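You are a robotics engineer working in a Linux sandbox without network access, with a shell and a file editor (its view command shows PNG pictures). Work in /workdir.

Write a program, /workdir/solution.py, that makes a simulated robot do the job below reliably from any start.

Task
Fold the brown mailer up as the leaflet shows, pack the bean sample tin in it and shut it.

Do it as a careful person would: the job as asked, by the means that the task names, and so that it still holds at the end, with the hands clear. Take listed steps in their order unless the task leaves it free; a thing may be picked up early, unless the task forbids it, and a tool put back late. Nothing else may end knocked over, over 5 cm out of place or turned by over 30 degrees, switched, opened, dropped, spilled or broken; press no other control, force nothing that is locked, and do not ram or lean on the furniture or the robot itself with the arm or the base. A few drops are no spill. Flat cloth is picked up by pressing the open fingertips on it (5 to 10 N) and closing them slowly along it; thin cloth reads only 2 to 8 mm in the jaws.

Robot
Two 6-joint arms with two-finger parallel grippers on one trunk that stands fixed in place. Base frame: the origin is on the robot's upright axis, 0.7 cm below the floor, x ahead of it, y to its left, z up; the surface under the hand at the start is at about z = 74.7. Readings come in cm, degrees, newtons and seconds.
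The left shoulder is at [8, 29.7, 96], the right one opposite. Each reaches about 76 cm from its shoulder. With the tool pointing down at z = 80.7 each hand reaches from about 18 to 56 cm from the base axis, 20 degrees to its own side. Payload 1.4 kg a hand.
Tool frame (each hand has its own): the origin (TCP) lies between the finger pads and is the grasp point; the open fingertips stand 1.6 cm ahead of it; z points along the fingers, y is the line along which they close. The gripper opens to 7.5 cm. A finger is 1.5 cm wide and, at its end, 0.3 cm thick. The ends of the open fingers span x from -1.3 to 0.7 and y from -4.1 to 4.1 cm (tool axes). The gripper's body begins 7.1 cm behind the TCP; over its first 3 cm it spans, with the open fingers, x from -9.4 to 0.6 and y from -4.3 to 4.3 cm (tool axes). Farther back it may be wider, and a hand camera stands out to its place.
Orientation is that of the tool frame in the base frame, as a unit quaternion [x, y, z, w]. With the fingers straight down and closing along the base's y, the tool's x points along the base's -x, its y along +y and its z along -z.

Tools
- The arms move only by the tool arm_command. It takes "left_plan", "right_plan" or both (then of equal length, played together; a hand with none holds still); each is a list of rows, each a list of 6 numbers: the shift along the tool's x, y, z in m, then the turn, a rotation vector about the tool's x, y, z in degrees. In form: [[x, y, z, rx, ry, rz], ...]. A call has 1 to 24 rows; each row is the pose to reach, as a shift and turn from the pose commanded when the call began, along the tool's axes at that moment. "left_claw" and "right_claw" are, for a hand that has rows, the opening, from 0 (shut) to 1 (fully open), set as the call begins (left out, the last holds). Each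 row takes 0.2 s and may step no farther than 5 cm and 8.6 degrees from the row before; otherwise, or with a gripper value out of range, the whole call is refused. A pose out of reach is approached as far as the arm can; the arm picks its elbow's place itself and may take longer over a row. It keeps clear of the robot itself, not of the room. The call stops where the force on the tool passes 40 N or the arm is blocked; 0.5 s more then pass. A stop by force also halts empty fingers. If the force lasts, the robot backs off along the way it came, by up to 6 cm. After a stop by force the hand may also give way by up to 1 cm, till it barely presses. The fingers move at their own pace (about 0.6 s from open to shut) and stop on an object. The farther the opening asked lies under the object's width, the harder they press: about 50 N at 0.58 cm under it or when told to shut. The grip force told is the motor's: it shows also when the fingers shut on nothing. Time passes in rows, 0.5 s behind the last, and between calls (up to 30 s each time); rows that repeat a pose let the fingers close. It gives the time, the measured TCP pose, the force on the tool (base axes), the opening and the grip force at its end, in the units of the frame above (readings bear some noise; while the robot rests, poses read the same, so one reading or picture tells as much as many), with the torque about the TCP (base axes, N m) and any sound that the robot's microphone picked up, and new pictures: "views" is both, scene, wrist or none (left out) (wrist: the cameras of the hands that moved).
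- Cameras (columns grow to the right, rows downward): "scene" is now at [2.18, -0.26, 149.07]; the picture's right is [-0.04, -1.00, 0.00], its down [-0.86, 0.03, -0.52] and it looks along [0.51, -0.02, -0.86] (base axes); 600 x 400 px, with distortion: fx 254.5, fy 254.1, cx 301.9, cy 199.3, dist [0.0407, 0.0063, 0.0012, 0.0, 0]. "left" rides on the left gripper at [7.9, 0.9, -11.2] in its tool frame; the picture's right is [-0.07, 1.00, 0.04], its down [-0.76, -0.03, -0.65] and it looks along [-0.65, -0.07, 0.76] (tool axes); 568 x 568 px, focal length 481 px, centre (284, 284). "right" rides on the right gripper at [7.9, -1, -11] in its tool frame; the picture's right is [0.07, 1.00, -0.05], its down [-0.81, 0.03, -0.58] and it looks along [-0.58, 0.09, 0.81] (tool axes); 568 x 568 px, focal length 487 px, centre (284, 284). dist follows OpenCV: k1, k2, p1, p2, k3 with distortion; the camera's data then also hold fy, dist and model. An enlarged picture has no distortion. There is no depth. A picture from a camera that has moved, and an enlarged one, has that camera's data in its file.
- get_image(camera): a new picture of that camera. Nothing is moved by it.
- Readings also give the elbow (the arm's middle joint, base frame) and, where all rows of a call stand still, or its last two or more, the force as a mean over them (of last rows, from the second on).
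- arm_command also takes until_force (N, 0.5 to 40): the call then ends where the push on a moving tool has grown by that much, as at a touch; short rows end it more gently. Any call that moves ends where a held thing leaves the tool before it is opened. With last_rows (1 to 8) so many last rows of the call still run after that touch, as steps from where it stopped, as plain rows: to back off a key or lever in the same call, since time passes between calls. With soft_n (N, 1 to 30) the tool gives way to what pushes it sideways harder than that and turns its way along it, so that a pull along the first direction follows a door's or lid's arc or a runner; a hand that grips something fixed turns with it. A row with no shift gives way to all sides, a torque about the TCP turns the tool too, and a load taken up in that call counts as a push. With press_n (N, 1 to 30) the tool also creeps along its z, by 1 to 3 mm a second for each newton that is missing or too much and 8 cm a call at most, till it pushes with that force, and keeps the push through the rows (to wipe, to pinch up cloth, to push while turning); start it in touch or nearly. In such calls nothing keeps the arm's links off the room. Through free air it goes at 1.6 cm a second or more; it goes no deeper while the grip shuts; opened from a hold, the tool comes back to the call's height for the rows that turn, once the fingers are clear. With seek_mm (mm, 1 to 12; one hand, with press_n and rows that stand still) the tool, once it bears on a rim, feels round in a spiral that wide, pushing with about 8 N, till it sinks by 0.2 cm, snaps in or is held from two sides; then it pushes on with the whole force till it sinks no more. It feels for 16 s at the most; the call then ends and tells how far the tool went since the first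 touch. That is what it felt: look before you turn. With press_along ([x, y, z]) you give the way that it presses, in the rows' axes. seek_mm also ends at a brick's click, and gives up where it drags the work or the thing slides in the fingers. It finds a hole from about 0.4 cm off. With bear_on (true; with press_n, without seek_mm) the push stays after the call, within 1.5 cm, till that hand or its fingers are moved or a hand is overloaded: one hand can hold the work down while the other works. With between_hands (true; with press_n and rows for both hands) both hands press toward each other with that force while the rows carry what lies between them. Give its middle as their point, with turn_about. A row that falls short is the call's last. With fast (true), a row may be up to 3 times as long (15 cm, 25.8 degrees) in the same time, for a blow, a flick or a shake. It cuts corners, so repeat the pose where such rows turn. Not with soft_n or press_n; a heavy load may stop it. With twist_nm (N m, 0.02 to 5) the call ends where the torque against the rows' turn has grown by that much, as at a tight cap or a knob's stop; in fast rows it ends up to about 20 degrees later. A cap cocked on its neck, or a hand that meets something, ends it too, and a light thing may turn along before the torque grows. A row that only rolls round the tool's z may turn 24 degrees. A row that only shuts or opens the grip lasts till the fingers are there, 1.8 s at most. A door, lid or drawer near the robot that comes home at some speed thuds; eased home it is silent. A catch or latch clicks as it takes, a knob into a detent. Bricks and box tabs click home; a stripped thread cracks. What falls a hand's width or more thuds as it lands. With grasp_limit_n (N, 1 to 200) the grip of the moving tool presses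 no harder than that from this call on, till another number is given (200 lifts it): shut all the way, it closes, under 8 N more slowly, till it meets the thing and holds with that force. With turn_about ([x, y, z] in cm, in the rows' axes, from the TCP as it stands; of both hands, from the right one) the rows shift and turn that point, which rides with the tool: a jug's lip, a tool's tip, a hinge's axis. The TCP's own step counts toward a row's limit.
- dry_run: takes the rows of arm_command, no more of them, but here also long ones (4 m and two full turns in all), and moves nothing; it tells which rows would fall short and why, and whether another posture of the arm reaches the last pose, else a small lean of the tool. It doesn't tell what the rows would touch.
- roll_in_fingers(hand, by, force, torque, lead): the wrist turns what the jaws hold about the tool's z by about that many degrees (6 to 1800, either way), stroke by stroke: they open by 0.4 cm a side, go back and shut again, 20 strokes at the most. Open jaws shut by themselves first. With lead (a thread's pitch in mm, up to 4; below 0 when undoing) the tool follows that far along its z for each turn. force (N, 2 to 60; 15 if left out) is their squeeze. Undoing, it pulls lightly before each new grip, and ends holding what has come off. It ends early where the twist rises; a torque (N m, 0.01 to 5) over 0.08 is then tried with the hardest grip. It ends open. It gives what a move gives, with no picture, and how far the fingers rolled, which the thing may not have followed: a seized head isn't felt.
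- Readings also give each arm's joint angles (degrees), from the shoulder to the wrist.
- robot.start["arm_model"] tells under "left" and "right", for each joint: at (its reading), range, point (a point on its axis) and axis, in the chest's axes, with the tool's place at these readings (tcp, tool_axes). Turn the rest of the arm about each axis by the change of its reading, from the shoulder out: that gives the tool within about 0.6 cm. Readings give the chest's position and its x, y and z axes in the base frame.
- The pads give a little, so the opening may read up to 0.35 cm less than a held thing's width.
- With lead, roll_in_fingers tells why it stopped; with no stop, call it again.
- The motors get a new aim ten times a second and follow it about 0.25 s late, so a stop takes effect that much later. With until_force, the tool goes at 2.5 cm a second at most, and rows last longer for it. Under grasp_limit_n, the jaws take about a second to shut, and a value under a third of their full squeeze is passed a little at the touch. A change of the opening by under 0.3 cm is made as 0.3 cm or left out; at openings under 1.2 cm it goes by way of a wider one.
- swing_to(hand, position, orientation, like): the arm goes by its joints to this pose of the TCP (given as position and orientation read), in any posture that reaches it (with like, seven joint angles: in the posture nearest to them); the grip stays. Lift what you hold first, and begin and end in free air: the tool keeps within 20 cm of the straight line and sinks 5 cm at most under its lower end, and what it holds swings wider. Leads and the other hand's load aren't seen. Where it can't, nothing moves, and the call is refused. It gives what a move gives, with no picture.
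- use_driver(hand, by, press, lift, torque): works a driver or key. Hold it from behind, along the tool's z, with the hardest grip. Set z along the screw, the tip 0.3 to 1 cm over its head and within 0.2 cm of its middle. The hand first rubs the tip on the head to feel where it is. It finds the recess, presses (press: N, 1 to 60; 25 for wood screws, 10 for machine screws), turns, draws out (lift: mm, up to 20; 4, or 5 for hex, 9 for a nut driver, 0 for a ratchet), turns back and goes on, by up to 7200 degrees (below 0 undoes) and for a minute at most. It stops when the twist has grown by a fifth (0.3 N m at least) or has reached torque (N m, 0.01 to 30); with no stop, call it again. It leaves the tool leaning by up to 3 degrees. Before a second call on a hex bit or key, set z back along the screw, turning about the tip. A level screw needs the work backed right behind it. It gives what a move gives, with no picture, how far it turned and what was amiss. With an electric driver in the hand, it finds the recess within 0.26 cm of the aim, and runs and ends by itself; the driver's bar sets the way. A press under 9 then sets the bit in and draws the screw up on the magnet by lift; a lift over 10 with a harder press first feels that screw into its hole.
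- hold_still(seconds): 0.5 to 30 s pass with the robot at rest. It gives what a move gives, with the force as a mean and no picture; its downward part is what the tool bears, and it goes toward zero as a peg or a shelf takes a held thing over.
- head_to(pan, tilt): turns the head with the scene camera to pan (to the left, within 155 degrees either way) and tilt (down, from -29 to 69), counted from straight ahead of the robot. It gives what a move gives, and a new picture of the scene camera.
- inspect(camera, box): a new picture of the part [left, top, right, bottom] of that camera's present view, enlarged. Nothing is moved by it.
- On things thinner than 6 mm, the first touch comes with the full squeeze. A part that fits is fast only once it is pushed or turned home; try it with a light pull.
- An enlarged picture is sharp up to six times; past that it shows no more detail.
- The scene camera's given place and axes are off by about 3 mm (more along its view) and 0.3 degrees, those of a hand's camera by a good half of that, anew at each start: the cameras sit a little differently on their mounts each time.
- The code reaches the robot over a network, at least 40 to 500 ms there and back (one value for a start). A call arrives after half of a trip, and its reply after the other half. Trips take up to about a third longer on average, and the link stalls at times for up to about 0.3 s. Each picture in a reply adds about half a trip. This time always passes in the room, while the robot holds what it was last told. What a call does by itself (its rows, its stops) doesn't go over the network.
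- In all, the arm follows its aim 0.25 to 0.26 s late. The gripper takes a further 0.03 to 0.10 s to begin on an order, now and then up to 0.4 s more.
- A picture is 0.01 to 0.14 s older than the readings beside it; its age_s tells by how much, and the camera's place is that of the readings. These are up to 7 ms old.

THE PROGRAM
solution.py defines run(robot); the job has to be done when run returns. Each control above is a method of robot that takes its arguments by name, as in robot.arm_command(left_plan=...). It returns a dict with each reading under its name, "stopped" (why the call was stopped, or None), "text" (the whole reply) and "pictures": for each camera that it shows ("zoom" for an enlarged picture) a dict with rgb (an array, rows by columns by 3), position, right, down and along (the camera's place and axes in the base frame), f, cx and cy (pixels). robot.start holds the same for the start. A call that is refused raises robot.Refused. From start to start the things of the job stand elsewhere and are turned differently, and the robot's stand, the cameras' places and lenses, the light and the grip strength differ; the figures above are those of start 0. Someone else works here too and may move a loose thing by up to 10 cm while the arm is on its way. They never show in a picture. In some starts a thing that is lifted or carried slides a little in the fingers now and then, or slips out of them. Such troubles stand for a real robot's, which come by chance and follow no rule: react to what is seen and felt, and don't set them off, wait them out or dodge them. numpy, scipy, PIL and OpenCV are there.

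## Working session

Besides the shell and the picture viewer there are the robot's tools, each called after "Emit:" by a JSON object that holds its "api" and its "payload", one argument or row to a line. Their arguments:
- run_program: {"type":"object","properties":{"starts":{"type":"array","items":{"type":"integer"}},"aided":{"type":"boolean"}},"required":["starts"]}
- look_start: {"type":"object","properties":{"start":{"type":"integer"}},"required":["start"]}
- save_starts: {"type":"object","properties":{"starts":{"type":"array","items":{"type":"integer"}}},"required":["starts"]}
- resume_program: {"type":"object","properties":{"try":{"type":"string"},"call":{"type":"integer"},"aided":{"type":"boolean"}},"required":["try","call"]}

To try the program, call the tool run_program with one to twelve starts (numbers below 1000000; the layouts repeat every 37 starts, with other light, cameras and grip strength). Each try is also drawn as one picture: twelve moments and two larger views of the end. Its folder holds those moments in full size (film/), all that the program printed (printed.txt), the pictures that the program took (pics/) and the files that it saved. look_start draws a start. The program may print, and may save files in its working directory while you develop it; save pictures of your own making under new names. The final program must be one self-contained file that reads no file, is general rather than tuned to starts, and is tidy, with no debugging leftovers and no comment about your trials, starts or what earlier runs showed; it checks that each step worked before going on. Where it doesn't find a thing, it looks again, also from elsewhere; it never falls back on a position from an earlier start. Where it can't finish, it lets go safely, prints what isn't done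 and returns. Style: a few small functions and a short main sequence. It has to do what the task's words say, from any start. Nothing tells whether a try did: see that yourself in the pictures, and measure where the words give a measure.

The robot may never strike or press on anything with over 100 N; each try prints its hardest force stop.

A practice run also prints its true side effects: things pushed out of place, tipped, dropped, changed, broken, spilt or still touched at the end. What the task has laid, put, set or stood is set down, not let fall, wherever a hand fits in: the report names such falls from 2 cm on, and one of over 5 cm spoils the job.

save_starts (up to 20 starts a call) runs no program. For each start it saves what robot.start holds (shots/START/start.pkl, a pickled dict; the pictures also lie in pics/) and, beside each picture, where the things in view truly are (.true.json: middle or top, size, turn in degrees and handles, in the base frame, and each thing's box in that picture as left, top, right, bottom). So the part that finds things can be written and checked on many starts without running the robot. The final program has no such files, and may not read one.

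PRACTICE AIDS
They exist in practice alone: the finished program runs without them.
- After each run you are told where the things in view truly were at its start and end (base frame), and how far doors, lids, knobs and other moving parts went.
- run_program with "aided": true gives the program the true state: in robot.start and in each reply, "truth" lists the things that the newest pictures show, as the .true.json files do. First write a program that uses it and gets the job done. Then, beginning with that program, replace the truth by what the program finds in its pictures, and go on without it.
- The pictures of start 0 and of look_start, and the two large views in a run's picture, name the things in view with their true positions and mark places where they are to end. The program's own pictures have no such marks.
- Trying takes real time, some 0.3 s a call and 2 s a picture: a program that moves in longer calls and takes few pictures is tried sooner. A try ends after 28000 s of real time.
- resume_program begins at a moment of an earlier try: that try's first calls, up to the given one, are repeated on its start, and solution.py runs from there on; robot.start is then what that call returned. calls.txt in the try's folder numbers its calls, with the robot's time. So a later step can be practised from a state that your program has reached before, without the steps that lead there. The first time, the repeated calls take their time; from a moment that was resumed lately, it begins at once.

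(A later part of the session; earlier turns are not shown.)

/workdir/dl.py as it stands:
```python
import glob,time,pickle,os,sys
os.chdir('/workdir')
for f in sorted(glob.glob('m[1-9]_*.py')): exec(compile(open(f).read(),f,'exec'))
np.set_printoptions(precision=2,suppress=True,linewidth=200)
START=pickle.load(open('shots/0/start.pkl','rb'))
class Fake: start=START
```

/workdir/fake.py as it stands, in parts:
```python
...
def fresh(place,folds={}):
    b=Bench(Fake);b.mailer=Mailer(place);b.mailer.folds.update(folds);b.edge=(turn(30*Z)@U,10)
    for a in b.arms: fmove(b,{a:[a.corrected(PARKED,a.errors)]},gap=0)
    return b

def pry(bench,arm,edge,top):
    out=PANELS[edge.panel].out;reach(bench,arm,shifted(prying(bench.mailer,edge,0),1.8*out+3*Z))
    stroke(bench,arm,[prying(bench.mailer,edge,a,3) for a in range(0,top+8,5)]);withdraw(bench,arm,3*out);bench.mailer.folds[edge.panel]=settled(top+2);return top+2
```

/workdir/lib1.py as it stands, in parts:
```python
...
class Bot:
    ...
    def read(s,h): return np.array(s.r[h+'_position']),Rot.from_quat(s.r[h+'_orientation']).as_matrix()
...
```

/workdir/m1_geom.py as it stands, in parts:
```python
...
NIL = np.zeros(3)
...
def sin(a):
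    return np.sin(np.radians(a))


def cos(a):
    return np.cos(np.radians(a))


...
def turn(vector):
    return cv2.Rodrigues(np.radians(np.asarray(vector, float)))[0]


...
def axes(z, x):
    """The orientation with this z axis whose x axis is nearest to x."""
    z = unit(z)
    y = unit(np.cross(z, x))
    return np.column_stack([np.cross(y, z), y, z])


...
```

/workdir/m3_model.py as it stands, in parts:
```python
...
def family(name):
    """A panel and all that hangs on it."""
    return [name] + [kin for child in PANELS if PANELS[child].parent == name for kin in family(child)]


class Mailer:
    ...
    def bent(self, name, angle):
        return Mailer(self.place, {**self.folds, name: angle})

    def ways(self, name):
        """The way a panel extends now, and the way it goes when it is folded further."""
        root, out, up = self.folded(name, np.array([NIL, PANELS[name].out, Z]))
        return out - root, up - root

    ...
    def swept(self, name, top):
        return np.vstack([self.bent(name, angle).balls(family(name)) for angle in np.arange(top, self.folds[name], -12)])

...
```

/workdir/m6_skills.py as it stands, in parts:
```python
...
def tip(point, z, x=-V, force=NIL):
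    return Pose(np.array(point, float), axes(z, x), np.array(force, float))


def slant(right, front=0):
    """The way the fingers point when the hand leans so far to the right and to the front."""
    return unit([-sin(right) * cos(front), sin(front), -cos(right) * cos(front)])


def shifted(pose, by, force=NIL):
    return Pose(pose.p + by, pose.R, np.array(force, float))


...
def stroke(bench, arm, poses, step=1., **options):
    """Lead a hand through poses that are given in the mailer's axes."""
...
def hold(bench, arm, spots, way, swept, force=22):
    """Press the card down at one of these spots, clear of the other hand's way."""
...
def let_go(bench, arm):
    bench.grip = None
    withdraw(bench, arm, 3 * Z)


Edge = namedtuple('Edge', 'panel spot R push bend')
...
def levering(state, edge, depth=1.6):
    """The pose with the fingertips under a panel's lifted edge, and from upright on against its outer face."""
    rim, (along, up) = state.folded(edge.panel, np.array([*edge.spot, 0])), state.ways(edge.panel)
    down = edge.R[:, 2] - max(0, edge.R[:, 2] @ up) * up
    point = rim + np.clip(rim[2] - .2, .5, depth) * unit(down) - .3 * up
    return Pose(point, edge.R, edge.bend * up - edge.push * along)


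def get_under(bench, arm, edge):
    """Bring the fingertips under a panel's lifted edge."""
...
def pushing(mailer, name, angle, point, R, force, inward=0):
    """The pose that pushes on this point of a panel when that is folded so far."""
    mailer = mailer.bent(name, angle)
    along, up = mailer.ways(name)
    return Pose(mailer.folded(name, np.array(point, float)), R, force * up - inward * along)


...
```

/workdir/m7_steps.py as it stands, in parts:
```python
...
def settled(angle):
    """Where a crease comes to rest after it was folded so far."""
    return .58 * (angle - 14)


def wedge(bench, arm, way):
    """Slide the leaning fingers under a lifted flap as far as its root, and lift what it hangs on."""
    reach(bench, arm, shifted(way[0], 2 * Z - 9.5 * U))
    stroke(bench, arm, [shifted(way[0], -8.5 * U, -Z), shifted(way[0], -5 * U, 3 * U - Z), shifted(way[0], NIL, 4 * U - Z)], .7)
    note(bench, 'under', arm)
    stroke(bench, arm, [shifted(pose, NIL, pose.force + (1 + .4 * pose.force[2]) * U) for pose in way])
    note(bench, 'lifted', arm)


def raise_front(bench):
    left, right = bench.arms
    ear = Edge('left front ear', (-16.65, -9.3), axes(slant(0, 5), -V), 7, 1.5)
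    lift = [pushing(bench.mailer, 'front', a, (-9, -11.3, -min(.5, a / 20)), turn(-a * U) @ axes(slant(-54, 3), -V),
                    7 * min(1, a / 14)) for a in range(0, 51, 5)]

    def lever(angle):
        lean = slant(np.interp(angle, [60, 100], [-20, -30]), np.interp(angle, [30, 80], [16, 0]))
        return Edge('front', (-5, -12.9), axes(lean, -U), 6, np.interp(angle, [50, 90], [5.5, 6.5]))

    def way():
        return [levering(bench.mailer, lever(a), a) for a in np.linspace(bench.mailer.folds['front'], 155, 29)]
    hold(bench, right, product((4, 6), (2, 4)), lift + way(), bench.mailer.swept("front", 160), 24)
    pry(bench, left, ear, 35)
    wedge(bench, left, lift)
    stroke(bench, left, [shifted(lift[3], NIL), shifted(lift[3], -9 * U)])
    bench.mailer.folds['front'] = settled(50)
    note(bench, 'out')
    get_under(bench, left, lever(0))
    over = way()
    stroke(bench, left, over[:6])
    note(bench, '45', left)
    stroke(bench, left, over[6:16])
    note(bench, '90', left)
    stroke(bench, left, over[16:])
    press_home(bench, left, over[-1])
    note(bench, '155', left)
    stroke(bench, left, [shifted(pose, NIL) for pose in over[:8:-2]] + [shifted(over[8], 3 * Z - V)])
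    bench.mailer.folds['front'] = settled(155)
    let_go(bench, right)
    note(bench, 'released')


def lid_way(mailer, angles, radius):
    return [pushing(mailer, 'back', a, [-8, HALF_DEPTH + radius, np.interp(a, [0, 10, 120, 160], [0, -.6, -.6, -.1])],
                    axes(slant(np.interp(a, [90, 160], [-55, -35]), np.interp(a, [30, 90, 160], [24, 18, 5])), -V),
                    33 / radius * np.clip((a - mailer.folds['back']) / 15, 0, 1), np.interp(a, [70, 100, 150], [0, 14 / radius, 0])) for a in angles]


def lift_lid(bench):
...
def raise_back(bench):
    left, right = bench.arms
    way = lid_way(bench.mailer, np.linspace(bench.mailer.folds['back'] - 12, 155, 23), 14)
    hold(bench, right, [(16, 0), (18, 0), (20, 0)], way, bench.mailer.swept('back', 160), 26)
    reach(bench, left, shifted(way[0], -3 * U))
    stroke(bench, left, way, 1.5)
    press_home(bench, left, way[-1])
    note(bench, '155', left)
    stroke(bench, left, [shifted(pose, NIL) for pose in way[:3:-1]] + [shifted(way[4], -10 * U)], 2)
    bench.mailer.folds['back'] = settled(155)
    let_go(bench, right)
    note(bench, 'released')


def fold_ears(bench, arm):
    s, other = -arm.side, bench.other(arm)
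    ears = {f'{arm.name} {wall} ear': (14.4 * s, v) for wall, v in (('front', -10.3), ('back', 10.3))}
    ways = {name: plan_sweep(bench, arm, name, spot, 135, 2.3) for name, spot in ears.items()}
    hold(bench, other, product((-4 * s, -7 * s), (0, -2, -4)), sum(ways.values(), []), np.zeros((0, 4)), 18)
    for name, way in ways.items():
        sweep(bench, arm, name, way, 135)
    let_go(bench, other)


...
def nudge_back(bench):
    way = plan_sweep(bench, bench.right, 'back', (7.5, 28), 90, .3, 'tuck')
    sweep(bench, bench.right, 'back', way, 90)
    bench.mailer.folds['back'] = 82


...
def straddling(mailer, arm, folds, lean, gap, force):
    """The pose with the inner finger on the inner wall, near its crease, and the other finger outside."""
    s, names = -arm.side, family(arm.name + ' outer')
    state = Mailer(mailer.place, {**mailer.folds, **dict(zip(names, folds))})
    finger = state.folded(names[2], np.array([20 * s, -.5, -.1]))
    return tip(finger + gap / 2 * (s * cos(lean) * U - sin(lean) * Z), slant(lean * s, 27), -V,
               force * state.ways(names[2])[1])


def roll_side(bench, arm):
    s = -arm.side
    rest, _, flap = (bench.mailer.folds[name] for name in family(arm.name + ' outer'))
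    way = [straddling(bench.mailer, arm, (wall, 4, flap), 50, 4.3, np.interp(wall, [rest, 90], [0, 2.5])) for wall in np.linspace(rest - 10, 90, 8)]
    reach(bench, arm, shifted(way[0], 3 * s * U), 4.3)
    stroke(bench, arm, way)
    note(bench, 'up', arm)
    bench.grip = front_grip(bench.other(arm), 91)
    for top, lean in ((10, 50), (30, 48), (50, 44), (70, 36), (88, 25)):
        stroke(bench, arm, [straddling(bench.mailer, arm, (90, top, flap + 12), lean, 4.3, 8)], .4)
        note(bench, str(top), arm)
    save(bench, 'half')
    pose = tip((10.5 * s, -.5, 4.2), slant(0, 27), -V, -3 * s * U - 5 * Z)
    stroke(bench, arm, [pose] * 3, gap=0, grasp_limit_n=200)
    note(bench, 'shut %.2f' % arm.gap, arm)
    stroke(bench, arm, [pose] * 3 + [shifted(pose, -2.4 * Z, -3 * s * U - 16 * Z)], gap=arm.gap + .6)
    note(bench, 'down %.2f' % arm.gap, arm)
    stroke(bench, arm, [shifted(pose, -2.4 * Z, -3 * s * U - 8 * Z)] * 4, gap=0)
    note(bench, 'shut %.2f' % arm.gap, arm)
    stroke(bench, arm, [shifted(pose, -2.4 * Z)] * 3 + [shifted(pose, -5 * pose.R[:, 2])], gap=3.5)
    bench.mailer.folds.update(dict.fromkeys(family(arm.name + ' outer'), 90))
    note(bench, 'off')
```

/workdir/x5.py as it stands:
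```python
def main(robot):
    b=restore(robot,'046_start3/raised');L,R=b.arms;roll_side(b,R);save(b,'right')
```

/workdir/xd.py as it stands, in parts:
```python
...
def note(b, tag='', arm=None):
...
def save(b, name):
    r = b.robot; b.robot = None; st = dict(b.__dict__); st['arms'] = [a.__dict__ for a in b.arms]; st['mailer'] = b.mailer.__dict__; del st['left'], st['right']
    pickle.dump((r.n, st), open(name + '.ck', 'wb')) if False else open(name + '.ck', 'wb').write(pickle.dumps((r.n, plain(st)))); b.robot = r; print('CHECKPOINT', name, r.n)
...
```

Emit:
{"api": "resume_program", "payload": {
  "try": "046_start3",
  "call": 260,
  "aided": true
}}

```text
start 3: the program ran to its end; ended at 720 s after 23 calls; force stops 0; side effects: roast box front is still touched; picture: runs/049_start3/film.png
truly, at the start (base frame, cm): brown mailer middle [37.5, -1.5, 75.0], turned -86.0 degrees; bean sample tin middle [57.6, -26.7, 76.5], turned -24.0 degrees; brown mailer inside top [37.9, -1.5, 75.1], turned -86.0 degrees; brown mailer right inner wall middle [38.9, -22.4, 75.0], turned to 0.0 degrees (shut 90.0, open 0.0); brown mailer right wall top middle [38.6, -18.9, 75.0], turned to 0.0 degrees (shut 90.0, open 0.0); brown mailer right outer wall middle [38.4, -15.5, 75.0], turned to 0.0 degrees (shut 90.0, open 0.0); brown mailer right front ear middle [28.7, -15.6, 75.0], turned to -0.0 degrees (shut 90.0, open 0.0); brown mailer left front ear middle [26.9, 11.3, 75.0], turned to -0.0 degrees (shut 90.0, open 0.0); brown mailer front wall middle [27.7, -2.2, 75.0], turned to 0.0 degrees (shut 90.0, open 0.0); brown mailer right back ear middle [48.0, -14.3, 75.0], turned to 0.0 degrees (shut 90.0, open 0.0); brown mailer left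 outer wall middle [36.5, 12.5, 75.0], turned to 0.0 degrees (shut 90.0, open 0.0); brown mailer left wall top middle [36.3, 15.9, 75.0], turned to 0.0 degrees (shut 90.0, open 0.0); brown mailer left inner wall middle [36.1, 19.4, 75.0], turned to 0.0 degrees (shut 90.0, open 0.0); brown mailer left back ear middle [46.2, 12.6, 75.0], turned to 0.0 degrees (shut 90.0, open 0.0); brown mailer back wall middle [47.3, -0.8, 75.0], turned to -0.0 degrees (shut 90.0, open 0.0); brown mailer right lid wing middle [57.8, -12.2, 75.0], turned to 0.0 degrees (shut 90.0, open 0.0)
truly, at the end (base frame, cm): brown mailer middle [42.1, 2.5, 75.0], turned -94.0 degrees; bean sample tin middle [57.5, -26.7, 76.5], turned -24.0 degrees; brown mailer inside top [42.5, 2.4, 75.2], turned -94.0 degrees; brown mailer right inner wall middle [41.2, -9.8, 82.1], turned to 72.1 degrees (shut 90.0, open 0.0); brown mailer left front ear middle [39.2, 14.0, 78.0], turned to 75.3 degrees (shut 90.0, open 0.0); brown mailer front wall middle [35.5, 3.0, 78.1], turned to 90.7 degrees (shut 90.0, open 0.0); brown mailer right front ear middle [37.7, -7.8, 78.0], turned to 87.8 degrees (shut 90.0, open 0.0); brown mailer right wall top middle [41.0, -12.4, 80.2], turned to 27.0 degrees (shut 90.0, open 0.0); brown mailer right outer wall middle [41.2, -10.3, 77.5], turned to 50.8 degrees (shut 90.0, open 0.0); brown mailer right back ear middle [45.4, -8.8, 78.4], turned to 80.9 degrees (shut 90.0, open 0.0); brown mailer left outer wall middle [43.1, 16.4, 75.0], turned to 0.0 degrees (shut 90.0, open 0.0); brown mailer right lid wing middle [48.2, -10.1, 87.9], turned to -0.0 degrees (shut 90.0, open 0.0); brown mailer left back ear middle [47.3, 13.7, 78.4], turned to 68.1 degrees (shut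 90.0, open 0.0); brown mailer left wall top middle [43.4, 19.9, 75.0], turned to 0.8 degrees (shut 90.0, open 0.0); brown mailer back wall middle [49.2, 2.0, 78.1], turned to 82.2 degrees (shut 90.0, open 0.0); brown mailer lid middle [49.1, 2.0, 87.7], turned to 11.8 degrees (shut 90.0, open 0.0)
truly, parts that move: brown mailer right inner wall turns from 90 (shut) to 0 (open) degrees: 0 at the start, 0 to 124 on the way, 72.1 at the end; brown mailer right wall top turns from 90 (shut) to 0 (open) degrees: 0 at the start, 0 to 55.6 on the way, 27 at the end; brown mailer right outer wall turns from 90 (shut) to 0 (open) degrees: 0 at the start, 0 to 90.5 on the way, 50.8 at the end; brown mailer right front ear turns from 90 (shut) to 0 (open) degrees: -0 at the start, -0 to 90 on the way, 87.8 at the end; brown mailer left front ear turns from 90 (shut) to 0 (open) degrees: -0 at the start, -0 to 75.3 on the way, 75.3 at the end; brown mailer front wall turns from 90 (shut) to 0 (open) degrees: 0 at the start, 0 to 90.7 on the way, 90.7 at the end; brown mailer right back ear turns from 90 (shut) to 0 (open) degrees: 0 at the start, 0 to 91.2 on the way, 80.9 at the end; brown mailer left outer wall turns from 90 (shut) to 0 (open) degrees: 0 at the start, 0 to 0 on the way, 0 at the end
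265 up r tip [11.2 -0.8  7.5] err [-0.2 -0.3 -0. ] m30 Rtop=4 Rinner=28 Router=90 Rfront ear=90 Rback ear=90 back=76 
267 10 r tip [10.3 -0.8  7. ] err [-0.4 -0.3 -0.2] m31 Rtop=10 Rinner=42 front=91 
269 30 r tip [ 9.8 -0.8  6.1] err [-0.2 -0.3 -0.4] m32 Rtop=14 Rinner=64 
271 50 r tip [10.3 -0.8  4.7] err [ 0.6 -0.3 -1.1] m34 Rtop=12 Router=88 Rinner=106 Rback ear=89 
273 70 r tip [10.5 -0.8  4.6] err [ 0.8 -0.3 -0.4] m37 Rinner=113 
275 88 r tip [10.6 -0.7  4.6] err [ 0.5 -0.2  0.1] m43 Rtop=14 
CHECKPOINT half 275
277 shut 1.90 r tip [10.1 -0.7  4.9] err [-0.4 -0.2  0.7] m61 Rtop=30 Rinner=116 back=79 
279 down 2.72 r tip [ 9.6 -0.6  2.9] err [-0.9 -0.1  1.1] m60 Rtop=35 
281 shut 0.82 r tip [10.5 -0.5  2.3] err [0.  0.  0.5] m60 Rinner=124 Rtop=56 back=82 
283 off Rinner=72 Rfront ear=88 Rtop=27 Router=51 Rback ear=81 
CHECKPOINT right 283
```

```bash
cd /workdir && python3 - <<'E'
s=open('m7_steps.py').read()
s=s.replace("force * state.ways(names[2])[1])","force * (state.ways(names[2])[1] + .55 * (force > 3) * state.ways(names[2])[0]))").replace("[20 * s, -.5, -.1]","[19.5 * s, -.5, -.1]")
s=s.replace("4.3","4.8").replace("lean, 4.8, 8)","lean, 4.8, 7.5)")
open('m7_steps.py','w').write(s)
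E
./mk x5.py
```

```text
(no output)
```

Emit:
{"api": "resume_program", "payload": {
  "try": "046_start3",
  "call": 260,
  "aided": true
}}

```text
start 3: the program ran to its end; ended at 719 s after 23 calls; force stops 0; side effects: roast box front is still touched; roast box right inner is still touched; picture: runs/050_start3/film.png
truly, at the start (base frame, cm): brown mailer middle [37.5, -1.5, 75.0], turned -86.0 degrees; bean sample tin middle [57.6, -26.7, 76.5], turned -24.0 degrees; brown mailer inside top [37.9, -1.5, 75.1], turned -86.0 degrees; brown mailer right inner wall middle [38.9, -22.4, 75.0], turned to 0.0 degrees (shut 90.0, open 0.0); brown mailer right wall top middle [38.6, -18.9, 75.0], turned to 0.0 degrees (shut 90.0, open 0.0); brown mailer right outer wall middle [38.4, -15.5, 75.0], turned to 0.0 degrees (shut 90.0, open 0.0); brown mailer right front ear middle [28.7, -15.6, 75.0], turned to -0.0 degrees (shut 90.0, open 0.0); brown mailer left front ear middle [26.9, 11.3, 75.0], turned to -0.0 degrees (shut 90.0, open 0.0); brown mailer front wall middle [27.7, -2.2, 75.0], turned to 0.0 degrees (shut 90.0, open 0.0); brown mailer right back ear middle [48.0, -14.3, 75.0], turned to 0.0 degrees (shut 90.0, open 0.0); brown mailer left outer wall middle [36.5, 12.5, 75.0], turned to 0.0 degrees (shut 90.0, open 0.0); brown mailer left wall top middle [36.3, 15.9, 75.0], turned to 0.0 degrees (shut 90.0, open 0.0); brown mailer left inner wall middle [36.1, 19.4, 75.0], turned to 0.0 degrees (shut 90.0, open 0.0); brown mailer left back ear middle [46.2, 12.6, 75.0], turned to 0.0 degrees (shut 90.0, open 0.0); brown mailer back wall middle [47.3, -0.8, 75.0], turned to -0.0 degrees (shut 90.0, open 0.0); brown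 mailer right lid wing middle [57.8, -12.2, 75.0], turned to 0.0 degrees (shut 90.0, open 0.0)
truly, at the end (base frame, cm): brown mailer middle [42.1, 2.5, 75.0], turned -94.0 degrees; bean sample tin middle [57.5, -26.7, 76.5], turned -24.0 degrees; brown mailer inside top [42.5, 2.4, 75.2], turned -94.0 degrees; brown mailer right inner wall middle [41.2, -9.3, 82.1], turned to 76.4 degrees (shut 90.0, open 0.0); brown mailer left front ear middle [39.2, 14.0, 78.0], turned to 75.3 degrees (shut 90.0, open 0.0); brown mailer front wall middle [35.5, 2.9, 78.1], turned to 90.6 degrees (shut 90.0, open 0.0); brown mailer right wall top middle [41.0, -12.0, 80.5], turned to 25.1 degrees (shut 90.0, open 0.0); brown mailer right front ear middle [37.7, -7.8, 78.0], turned to 87.9 degrees (shut 90.0, open 0.0); brown mailer right outer wall middle [41.2, -10.2, 77.6], turned to 54.6 degrees (shut 90.0, open 0.0); brown mailer right back ear middle [45.4, -8.7, 78.4], turned to 81.8 degrees (shut 90.0, open 0.0); brown mailer left outer wall middle [43.2, 16.4, 75.0], turned to 0.0 degrees (shut 90.0, open 0.0); brown mailer right lid wing middle [48.3, -10.1, 87.9], turned to -0.0 degrees (shut 90.0, open 0.0); brown mailer left back ear middle [47.3, 13.7, 78.4], turned to 68.1 degrees (shut 90.0, open 0.0); brown mailer left wall top middle [43.4, 19.9, 75.0], turned to 0.8 degrees (shut 90.0, open 0.0); brown mailer lid middle [49.2, 1.9, 87.7], turned to 11.7 degrees (shut 90.0, open 0.0); brown mailer back wall middle [49.2, 1.9, 78.1], turned to 81.9 degrees (shut 90.0, open 0.0)
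truly, parts that move: brown mailer right inner wall turns from 90 (shut) to 0 (open) degrees: 0 at the start, 0 to 122.5 on the way, 76.4 at the end; brown mailer right wall top turns from 90 (shut) to 0 (open) degrees: 0 at the start, 0 to 49.1 on the way, 25.1 at the end; brown mailer right outer wall turns from 90 (shut) to 0 (open) degrees: 0 at the start, 0 to 90.4 on the way, 54.6 at the end; brown mailer right front ear turns from 90 (shut) to 0 (open) degrees: -0 at the start, -0 to 90 on the way, 87.9 at the end; brown mailer left front ear turns from 90 (shut) to 0 (open) degrees: -0 at the start, -0 to 75.3 on the way, 75.3 at the end; brown mailer front wall turns from 90 (shut) to 0 (open) degrees: 0 at the start, 0 to 90.6 on the way, 90.6 at the end; brown mailer right back ear turns from 90 (shut) to 0 (open) degrees: 0 at the start, 0 to 91.3 on the way, 81.8 at the end; brown mailer left outer wall turns from 90 (shut) to 0 (open) degrees: 0 at the start, 0 to 0 on the way, 0 at the end
265 up r tip [11.6 -0.7  7. ] err [-0.2 -0.2  0.1] m30 Rtop=3 Rinner=27 Router=90 Rfront ear=90 Rback ear=90 back=76 
267 10 r tip [10.3 -0.8  6.9] err [-0.9 -0.3  0.2] m30 Rtop=10 Rinner=40 front=90 
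269 30 r tip [ 9.8 -0.9  6.5] err [-0.9 -0.4  0.3] m31 Rtop=14 Rinner=51 
271 50 r tip [ 9.7 -0.9  5.8] err [-0.7 -0.4  0.2] m33 Rinner=70 
273 70 r tip [10.3 -0.9  4.6] err [-0.1 -0.4 -0.4] m37 Rtop=12 Rinner=107 Rback ear=89 
275 88 r tip [10.6 -1.   4.6] err [-0.2 -0.5 -0.1] m42 Rinner=114 
CHECKPOINT half 275
277 shut 2.07 r tip [10.  -0.9  5. ] err [-0.5 -0.4  0.8] m61 Rtop=25 Rinner=115 back=78 
279 down 2.89 r tip [ 9.6 -0.9  3.2] err [-0.9 -0.4  1.4] m60 Rtop=29 
281 shut 1.56 r tip [10.2 -0.6  3.1] err [-0.3 -0.1  1.3] m60 Rinner=122 Rtop=49 back=81 
283 off Rinner=76 Rtop=25 Rfront ear=88 Router=55 Rback ear=82 
CHECKPOINT right 283
```

```bash
cd /workdir && python3 - <<'E'
s=open('m7_steps.py').read()
s=s.replace("force * (state.ways(names[2])[1] + .55 * (force > 3) * state.ways(names[2])[0]))","force * state.ways(names[2])[1])").replace("[19.5 * s, -.5, -.1]","[18.9 * s, -.5, -.1]")
s=s.replace("lean, 4.8, 7.5)","lean, 4.8, 11)")
open('m7_steps.py','w').write(s)
E
./mk x5.py
```

```text
(no output)
```

Emit:
{"api": "resume_program", "payload": {
  "try": "046_start3",
  "call": 260,
  "aided": true
}}

```text
start 3: the program ran to its end; ended at 719 s after 23 calls; force stops 0; side effects: roast box front is still touched; roast box right inner is still touched; picture: runs/051_start3/film.png
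truly, at the start (base frame, cm): brown mailer middle [37.5, -1.5, 75.0], turned -86.0 degrees; bean sample tin middle [57.6, -26.7, 76.5], turned -24.0 degrees; brown mailer inside top [37.9, -1.5, 75.1], turned -86.0 degrees; brown mailer right inner wall middle [38.9, -22.4, 75.0], turned to 0.0 degrees (shut 90.0, open 0.0); brown mailer right wall top middle [38.6, -18.9, 75.0], turned to 0.0 degrees (shut 90.0, open 0.0); brown mailer right outer wall middle [38.4, -15.5, 75.0], turned to 0.0 degrees (shut 90.0, open 0.0); brown mailer right front ear middle [28.7, -15.6, 75.0], turned to -0.0 degrees (shut 90.0, open 0.0); brown mailer left front ear middle [26.9, 11.3, 75.0], turned to -0.0 degrees (shut 90.0, open 0.0); brown mailer front wall middle [27.7, -2.2, 75.0], turned to 0.0 degrees (shut 90.0, open 0.0); brown mailer right back ear middle [48.0, -14.3, 75.0], turned to 0.0 degrees (shut 90.0, open 0.0); brown mailer left outer wall middle [36.5, 12.5, 75.0], turned to 0.0 degrees (shut 90.0, open 0.0); brown mailer left wall top middle [36.3, 15.9, 75.0], turned to 0.0 degrees (shut 90.0, open 0.0); brown mailer left inner wall middle [36.1, 19.4, 75.0], turned to 0.0 degrees (shut 90.0, open 0.0); brown mailer left back ear middle [46.2, 12.6, 75.0], turned to 0.0 degrees (shut 90.0, open 0.0); brown mailer back wall middle [47.3, -0.8, 75.0], turned to -0.0 degrees (shut 90.0, open 0.0); brown mailer right lid wing middle [57.8, -12.2, 75.0], turned to 0.0 degrees (shut 90.0, open 0.0)
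truly, at the end (base frame, cm): brown mailer middle [42.1, 2.5, 75.0], turned -94.0 degrees; bean sample tin middle [57.5, -26.7, 76.5], turned -24.0 degrees; brown mailer inside top [42.5, 2.4, 75.2], turned -94.0 degrees; brown mailer right inner wall middle [41.3, -8.7, 82.3], turned to 80.8 degrees (shut 90.0, open 0.0); brown mailer left front ear middle [39.2, 14.0, 78.0], turned to 75.3 degrees (shut 90.0, open 0.0); brown mailer right wall top middle [41.1, -11.5, 80.8], turned to 16.7 degrees (shut 90.0, open 0.0); brown mailer front wall middle [35.5, 3.0, 78.1], turned to 90.6 degrees (shut 90.0, open 0.0); brown mailer right front ear middle [37.7, -7.8, 78.0], turned to 88.2 degrees (shut 90.0, open 0.0); brown mailer right outer wall middle [41.2, -9.9, 77.8], turned to 60.4 degrees (shut 90.0, open 0.0); brown mailer right back ear middle [45.5, -8.7, 78.5], turned to 82.8 degrees (shut 90.0, open 0.0); brown mailer left outer wall middle [43.2, 16.4, 75.0], turned to 0.0 degrees (shut 90.0, open 0.0); brown mailer right lid wing middle [48.5, -10.1, 87.9], turned to -0.0 degrees (shut 90.0, open 0.0); brown mailer left back ear middle [47.3, 13.7, 78.4], turned to 68.1 degrees (shut 90.0, open 0.0); brown mailer left wall top middle [43.4, 19.9, 75.0], turned to 0.8 degrees (shut 90.0, open 0.0); brown mailer back wall middle [49.2, 1.9, 78.1], turned to 80.9 degrees (shut 90.0, open 0.0); brown mailer lid middle [49.4, 1.9, 87.7], turned to 11.7 degrees (shut 90.0, open 0.0)
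truly, parts that move: brown mailer right inner wall turns from 90 (shut) to 0 (open) degrees: 0 at the start, 0 to 119 on the way, 80.8 at the end; brown mailer right wall top turns from 90 (shut) to 0 (open) degrees: 0 at the start, 0 to 34.2 on the way, 16.7 at the end; brown mailer right outer wall turns from 90 (shut) to 0 (open) degrees: 0 at the start, 0 to 90.4 on the way, 60.4 at the end; brown mailer right front ear turns from 90 (shut) to 0 (open) degrees: -0 at the start, -0 to 90.2 on the way, 88.2 at the end; brown mailer left front ear turns from 90 (shut) to 0 (open) degrees: -0 at the start, -0 to 75.3 on the way, 75.3 at the end; brown mailer front wall turns from 90 (shut) to 0 (open) degrees: 0 at the start, 0 to 90.6 on the way, 90.6 at the end; brown mailer right back ear turns from 90 (shut) to 0 (open) degrees: 0 at the start, 0 to 91.3 on the way, 82.8 at the end; brown mailer left outer wall turns from 90 (shut) to 0 (open) degrees: 0 at the start, 0 to 0 on the way, 0 at the end
265 up r tip [11.9 -0.7  6.4] err [-0.2 -0.2  0.1] m30 Rtop=3 Rinner=27 Router=90 Rfront ear=90 Rback ear=90 back=76 
267 10 r tip [11.2 -0.6  6.1] err [-0.5 -0.1 -0.1] m30 Rtop=11 Rinner=41 front=90 
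269 30 r tip [11.1 -0.6  6. ] err [-0.1 -0.1  0.1] m31 Rtop=14 Rinner=50 
271 50 r tip [11.2 -0.7  5.1] err [ 0.3 -0.2 -0.4] m33 Rtop=21 Router=88 Rinner=94 Rback ear=89 
273 70 r tip [11.6 -0.7  5.1] err [ 0.6 -0.2 -0.1] m36 Rtop=19 Rinner=101 
275 88 r tip [11.8 -0.6  5.3] err [ 0.5 -0.1  0.3] m42 Rinner=108 
CHECKPOINT half 275
277 shut 1.22 r tip [10.3 -0.6  6.1] err [-0.2 -0.1  1.9] m61 Rtop=17 Rinner=118 
279 down 2.07 r tip [10.  -0.6  4.5] err [-0.5 -0.1  2.7] m60 Rtop=26 Rinner=116 
281 shut 1.70 r tip [10.1 -0.3  4.7] err [-0.4  0.2  2.9] m60 Rtop=34 Rinner=119 
283 off Rinner=81 Rtop=17 Router=60 Rback ear=83 
CHECKPOINT right 283
```

```bash
cd /workdir && python3 - <<'E'
s=open('m7_steps.py').read()
a=s.index("    for top, lean in ((10");b=s.index("    bench.mailer.folds.update(dict.fromkeys(family(arm.name + ' outer'), 90))")
s=s[:a]+'''    for top, lean, dip in ((25, 48, 50), (55, 42, 62), (85, 30, 88)):
        pose = straddling(bench.mailer, arm, (90, top, 45), lean, 4.8, 0)
        stroke(bench, arm, [shifted(pose, NIL, -13.5 * (s * cos(dip) * U + sin(dip) * Z))], .3)
        note(bench, str(top), arm)
    save(bench, 'half')
    for z, gap in ((4.5, 2.2), (2, 1.8)):
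        pose = tip((10.2 * s, -.5, z), slant(0, 27), -V, -2 * s * U - 14 * Z)
        stroke(bench, arm, [pose], gap=gap, grasp_limit_n=200)
        note(bench, 'down %.2f' % arm.gap, arm)
    for gap in (0, 1.8, 0):
        stroke(bench, arm, [shifted(pose, .3 * s * U, -3 * s * U - 8 * Z)] * 4, gap=gap)
        note(bench, 'shut %.2f' % arm.gap, arm)
    stroke(bench, arm, [shifted(pose, NIL)] * 3 + [shifted(pose, -7 * pose.R[:, 2])], gap=3.5)
'''+s[b:]
open('m7_steps.py','w').write(s)
E
./mk x5.py
```

```text
(no output)
```

Emit:
{"api": "resume_program", "payload": {
  "try": "046_start3",
  "call": 260,
  "aided": true
}}

```text
start 3: the program ran to its end; ended at 719 s after 23 calls; force stops 0; side effects: roast box front is still touched; roast box right inner is still touched; picture: runs/052_start3/film.png
truly, at the start (base frame, cm): brown mailer middle [37.5, -1.5, 75.0], turned -86.0 degrees; bean sample tin middle [57.6, -26.7, 76.5], turned -24.0 degrees; brown mailer inside top [37.9, -1.5, 75.1], turned -86.0 degrees; brown mailer right inner wall middle [38.9, -22.4, 75.0], turned to 0.0 degrees (shut 90.0, open 0.0); brown mailer right wall top middle [38.6, -18.9, 75.0], turned to 0.0 degrees (shut 90.0, open 0.0); brown mailer right outer wall middle [38.4, -15.5, 75.0], turned to 0.0 degrees (shut 90.0, open 0.0); brown mailer right front ear middle [28.7, -15.6, 75.0], turned to -0.0 degrees (shut 90.0, open 0.0); brown mailer left front ear middle [26.9, 11.3, 75.0], turned to -0.0 degrees (shut 90.0, open 0.0); brown mailer front wall middle [27.7, -2.2, 75.0], turned to 0.0 degrees (shut 90.0, open 0.0); brown mailer right back ear middle [48.0, -14.3, 75.0], turned to 0.0 degrees (shut 90.0, open 0.0); brown mailer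 left outer wall middle [36.5, 12.5, 75.0], turned to 0.0 degrees (shut 90.0, open 0.0); brown mailer left wall top middle [36.3, 15.9, 75.0], turned to 0.0 degrees (shut 90.0, open 0.0); brown mailer left inner wall middle [36.1, 19.4, 75.0], turned to 0.0 degrees (shut 90.0, open 0.0); brown mailer left back ear middle [46.2, 12.6, 75.0], turned to 0.0 degrees (shut 90.0, open 0.0); brown mailer back wall middle [47.3, -0.8, 75.0], turned to -0.0 degrees (shut 90.0, open 0.0); brown mailer right lid wing middle [57.8, -12.2, 75.0], turned to 0.0 degrees (shut 90.0, open 0.0)
truly, at the end (base frame, cm): brown mailer middle [42.1, 2.5, 75.0], turned -94.0 degrees; bean sample tin middle [57.5, -26.7, 76.5], turned -24.0 degrees; brown mailer inside top [42.5, 2.4, 75.2], turned -94.0 degrees; brown mailer right inner wall middle [41.3, -8.9, 81.9], turned to 75.0 degrees (shut 90.0, open 0.0); brown mailer left front ear middle [39.2, 14.0, 78.0], turned to 75.3 degrees (shut 90.0, open 0.0); brown mailer right front ear middle [37.7, -7.8, 78.0], turned to 87.9 degrees (shut 90.0, open 0.0); brown mailer front wall middle [35.5, 3.0, 78.1], turned to 90.5 degrees (shut 90.0, open 0.0); brown mailer right wall top middle [41.1, -11.8, 80.6], turned to 29.8 degrees (shut 90.0, open 0.0); brown mailer right outer wall middle [41.2, -10.1, 77.7], turned to 56.8 degrees (shut 90.0, open 0.0); brown mailer right back ear middle [45.4, -8.7, 78.4], turned to 82.7 degrees (shut 90.0, open 0.0); brown mailer left outer wall middle [43.1, 16.4, 75.0], turned to 0.0 degrees (shut 90.0, open 0.0); brown mailer left back ear middle [47.3, 13.7, 78.4], turned to 68.1 degrees (shut 90.0, open 0.0); brown mailer right lid wing middle [48.2, -10.1, 87.9], turned to -0.0 degrees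 (shut 90.0, open 0.0); brown mailer left wall top middle [43.4, 19.9, 75.0], turned to 0.8 degrees (shut 90.0, open 0.0); brown mailer back wall middle [49.2, 2.0, 78.1], turned to 82.4 degrees (shut 90.0, open 0.0); brown mailer lid middle [49.1, 2.0, 87.7], turned to 11.8 degrees (shut 90.0, open 0.0)
truly, parts that move: brown mailer right inner wall turns from 90 (shut) to 0 (open) degrees: 0 at the start, 0 to 123.4 on the way, 75 at the end; brown mailer right wall top turns from 90 (shut) to 0 (open) degrees: 0 at the start, 0 to 56.1 on the way, 29.8 at the end; brown mailer right outer wall turns from 90 (shut) to 0 (open) degrees: 0 at the start, 0 to 90.5 on the way, 56.8 at the end; brown mailer right front ear turns from 90 (shut) to 0 (open) degrees: -0 at the start, -0 to 90.2 on the way, 87.9 at the end; brown mailer left front ear turns from 90 (shut) to 0 (open) degrees: -0 at the start, -0 to 75.3 on the way, 75.3 at the end; brown mailer front wall turns from 90 (shut) to 0 (open) degrees: 0 at the start, 0 to 90.5 on the way, 90.5 at the end; brown mailer right back ear turns from 90 (shut) to 0 (open) degrees: 0 at the start, 0 to 96 on the way, 82.7 at the end; brown mailer left outer wall turns from 90 (shut) to 0 (open) degrees: 0 at the start, 0 to 0 on the way, 0 at the end
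265 up r tip [11.9 -0.8  6.4] err [-0.2 -0.3  0. ] m30 Rtop=3 Rinner=26 Router=90 Rfront ear=90 Rback ear=90 back=76 
267 25 r tip [10.7 -0.8  5.5] err [-0.5 -0.3 -0.3] m31 Rtop=32 Rinner=48 front=90 Rback ear=93 
269 55 r tip [10.7 -0.8  5.2] err [-0.2 -0.3 -0.1] m33 Rtop=49 Rback ear=96 
271 85 r tip [11.  -0.8  5.3] err [-0.2 -0.3  0.6] m39 Rtop=47 Rinner=60 
CHECKPOINT half 271
273 down 2.35 r tip [ 9.6 -0.6  5.3] err [-0.6 -0.1  0.8] m62 Rtop=34 Rinner=99 Rback ear=92 
275 down 2.04 r tip [10.1 -0.9  4.6] err [-0.1 -0.4  2.6] m60 Rinner=108 
277 shut 1.60 r tip [10.1 -0.6  5.1] err [-0.4 -0.1  3.1] m60 Rtop=35 Rinner=116 
279 shut 1.94 r tip [10.  -0.6  3.3] err [-0.5 -0.1  1.3] m60 Rtop=46 
281 shut 0.82 r tip [10.5 -0.6  3.1] err [ 0.  -0.1  1.1] m60 Rinner=123 Rtop=56 
283 off Rinner=75 Rfront ear=88 Rtop=30 Router=57 Rback ear=83 
CHECKPOINT right 283
```

```bash
cd /workdir
python3 - <<'E'
s=open('m7_steps.py').read()
a=s.index("def raise_front");b=s.index("def lid_way")
s=s[:a]+'''def raise_front(bench):
    left, right = bench.arms
    ear = Edge('left front ear', (-16.65, -9.3), axes(slant(0, 5), -V), 7, 1.5)
    lift = [pushing(bench.mailer, 'front', a, (-9, -11.3, -min(.5, a / 20)), turn(-.55 * a * U) @ axes(slant(-54, 3), -V),
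                    7 * min(1, a / 14)) for a in range(0, 46, 5)]

    def lever(angle):
        lean = slant(np.interp(angle, [60, 100], [-20, -30]), np.interp(angle, [30, 80], [16, 0]))
        return Edge('front', (-5, -12.9), axes(lean, -U), np.interp(angle, [50, 90], [6, 3]), 5.5)

    def way():
        return [levering(bench.mailer.bent('front', a), lever(a)) for a in np.linspace(bench.mailer.folds['front'], 92, 16)]
    hold(bench, right, product((4, 6), (2, 0)), lift + way(), bench.mailer.swept("front", 95), 24)
    pry(bench, left, ear, 35)
    wedge(bench, left, lift)
    stroke(bench, left, [shifted(lift[3], NIL), shifted(lift[3], -9 * U)])
    bench.mailer.folds['front'] = settled(45)
    note(bench, 'out')
    get_under(bench, left, lever(0))
    over = way()
    stroke(bench, left, over)
    note(bench, '92', left)
    stroke(bench, left, [shifted(pose, NIL) for pose in over[:4:-2]] + [shifted(over[4], 3 * Z - V)])
    bench.mailer.folds['front'] = settled(92)
    let_go(bench, right)
    note(bench, 'released')


'''+s[b:]
s=s.replace("bench.mailer.folds['back'] - 12, 155, 23), 14)","bench.mailer.folds['back'] - 12, 173, 25), 14)").replace("swept('back', 160), 26","swept('back', 175), 26").replace("note(bench, '155', left)","note(bench, '173', left)").replace("folds['back'] = settled(155)","folds['back'] = settled(170)")
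s=s.replace("(14.4 * s, v) for wall, v in (('front', -10.3), ('back', 10.3))","(15 * s, v) for wall, v in (('front', -8.8), ('back', 8.6))").replace("spot, 135, 2.3)","spot, 168, 2.3)").replace("name, way, 135)","name, way, 168)")
s=s.replace("shifted(way[0], -8.5 * U, -Z), shifted(way[0], -5 * U, 3 * U - Z), shifted(way[0], NIL, 4 * U - Z)","shifted(way[0], -8.5 * U, -Z), shifted(way[0], -5 * U, 3 * U - Z), shifted(way[0], NIL, 4 * U - Z)")
s=s.replace("(7.5, 28), 90, .3, 'tuck')","(7.5, 28), 93, .3, 'tuck')").replace("bench.mailer.folds['back'] = 82","bench.mailer.folds['back'] = 89")
open('m7_steps.py','w').write(s)
E
cat > t1.py <<'E'
exec(open('/workdir/fake.py').read())
for place in ((41.5,3,74.5,-90),):
    print(place);b=fresh(place,{});t=time.time()
    try:
        lift_lid(b);raise_back(b);raise_front(b);fold_ears(b,b.right);fold_ears(b,b.left)
    except Failed as e: print(e)
    print(time.time()-t)
E
python3 t1.py
```

```text
(41.5, 3, 74.5, -90)
  hold [ 6. 17.] [-0.2  0.4 -0.9] [-0.1 -0.9 -0.4] -16.0 0.2
  hold [ 2. -1.] [-0.2  0.4 -0.9] [ 0.8 -0.4 -0.4] -21.0 1.0
   ! [('wedge', 12)] TABLE 0.6 l:left wing 0.1 (2/3 ball 2)
   ! [('wedge', 14)] TABLE 0.6 l:left wing 0.1 (0/20 ball 6)
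  hold [18.  0.] [-0.3  0.2 -1. ] [-0.5 -0.9 -0. ] -26.0 1.0
   ! [('raise_back', 73)] l:left wing -0.8 (2/3 ball 18)
   ! [('raise_back', 74)] l:lid 0.4 (0/25 ball 19) l:left wing -1.4 (2/25 ball 6)
  short 0.00   ! [('raise_back', 77)] l:left wing 0.2 (19/22 ball 18)
  hold [6. 2.] [-0.3 -0.2 -1. ] [ 0.  -1.   0.2] -24.0 -1.4
the right hand finds no free way
6.389830589294434
```

```bash
cd /workdir && cat > t1.py <<'E'
exec(open('/workdir/fake.py').read())
for place in ((41.5,3,74.5,-90),):
    print(place);b=fresh(place,{});t=time.time()
    try:
        raise_front(b);lift_lid(b);raise_back(b);fold_ears(b,b.right);fold_ears(b,b.left)
    except Failed as e: print(e)
    print(time.time()-t)
E
python3 t1.py
```

```text
(41.5, 3, 74.5, -90)
  hold [4. 2.] [-0.3 -0.2 -1. ] [ 0.  -1.   0.2] -24.0 1.0
   ! [('wedge', 12)] l:left front ear 0.0 (2/3 ball 5)
   ! [('wedge', 14)] l:left front ear -0.0 (2/10 ball 4)
   ! [('raise_front', 33)] l:left front ear 0.2 (0/2 ball 8)
  hold [ 6. 17.] [-0.2  0.4 -0.9] [-0.1 -0.9 -0.4] -16.0 0.2
  hold [ 2. -1.] [-0.2  0.4 -0.9] [ 0.8 -0.4 -0.4] -21.0 1.0
   ! [('wedge', 12)] TABLE 0.6 l:left wing 0.1 (2/3 ball 2)
   ! [('wedge', 14)] TABLE 0.6 l:left wing 0.1 (0/20 ball 6)
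  hold [18.  0.] [-0.3  0.2 -1. ] [-0.5 -0.9 -0. ] -26.0 1.0
   ! [('raise_back', 73)] l:left wing -0.8 (2/3 ball 18)
   ! [('raise_back', 74)] l:lid 0.4 (0/25 ball 19) l:left wing -1.4 (2/25 ball 6)
  short 0.00   ! [('raise_back', 77)] l:left wing 0.2 (19/22 ball 18)
  plan right front ear [10.9  8.   5.   4.   3.4  1.4  0.7  0.3  0.1  0.1  0.1  0.1  0.2  0.9  2.6] [(-15, 45, -40), (60, 0, -100), (45, 0, -100)]
  plan right back ear [1.  0.7 0.4 0.4 0.3 0.4 0.3 0.3 0.3 0.2 0.2 0.2 0.2 0.8 2.5] [(45, 0, -20), (45, 15, -20), (30, 45, -20)]
  hold [-4.  0.] [ 0.5  0.4 -0.8] [ 0.8 -0.6  0.1] -18.0 1.0
   ! [('fold_ears', 89)] MOUNT -3.8 r:front -1.2 (11/21 ball 38) r:right front ear -1.0 (10/21 ball 38)
   ! [('fold_ears', 89)] MOUNT -1.7 TABLE -1.8 r:right front ear -0.2 (2/15 ball 15)
  short 0.00   ! [('fold_ears', 89)] r:right back ear 0.3 (6/15 ball 44) r:right front ear -1.7 (13/15 ball 48)
  short -0.00   ! [('fold_ears', 89)] r:right back ear 0.3 (6/10 ball 44) r:right front ear -1.7 (0/10 ball 26)
  plan left front ear [5.5 1.7 0.9 0.6 0.5 0.4 0.3 0.2 0.2 0.1 0.2 0.2 1.  2.5] [(45, 30, 20), (45, 15, 0), (45, 0, 0)]
  plan left back ear [1.  0.7 0.4 0.4 0.3 0.4 0.3 0.3 0.3 0.4 0.3 0.3 0.2 0.7 2.5] [(45, 0, 20), (45, 15, 20), (30, 45, 20)]
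  hold [ 4. -2.] [-0.5  0.2 -0.9] [ 0.7 -0.5 -0.5] -18.0 1.0
   ! [('fold_ears', 89)] MOUNT -1.0
  short 0.00   ! [('fold_ears', 89)] l:left back ear 0.4 (4/15 ball 12) l:left front ear -1.7 (14/15 ball 0)
  short -0.00   ! [('fold_ears', 89)] l:left back ear 0.4 (8/10 ball 5) l:left front ear -1.7 (0/10 ball 28)
13.05809998512268
```

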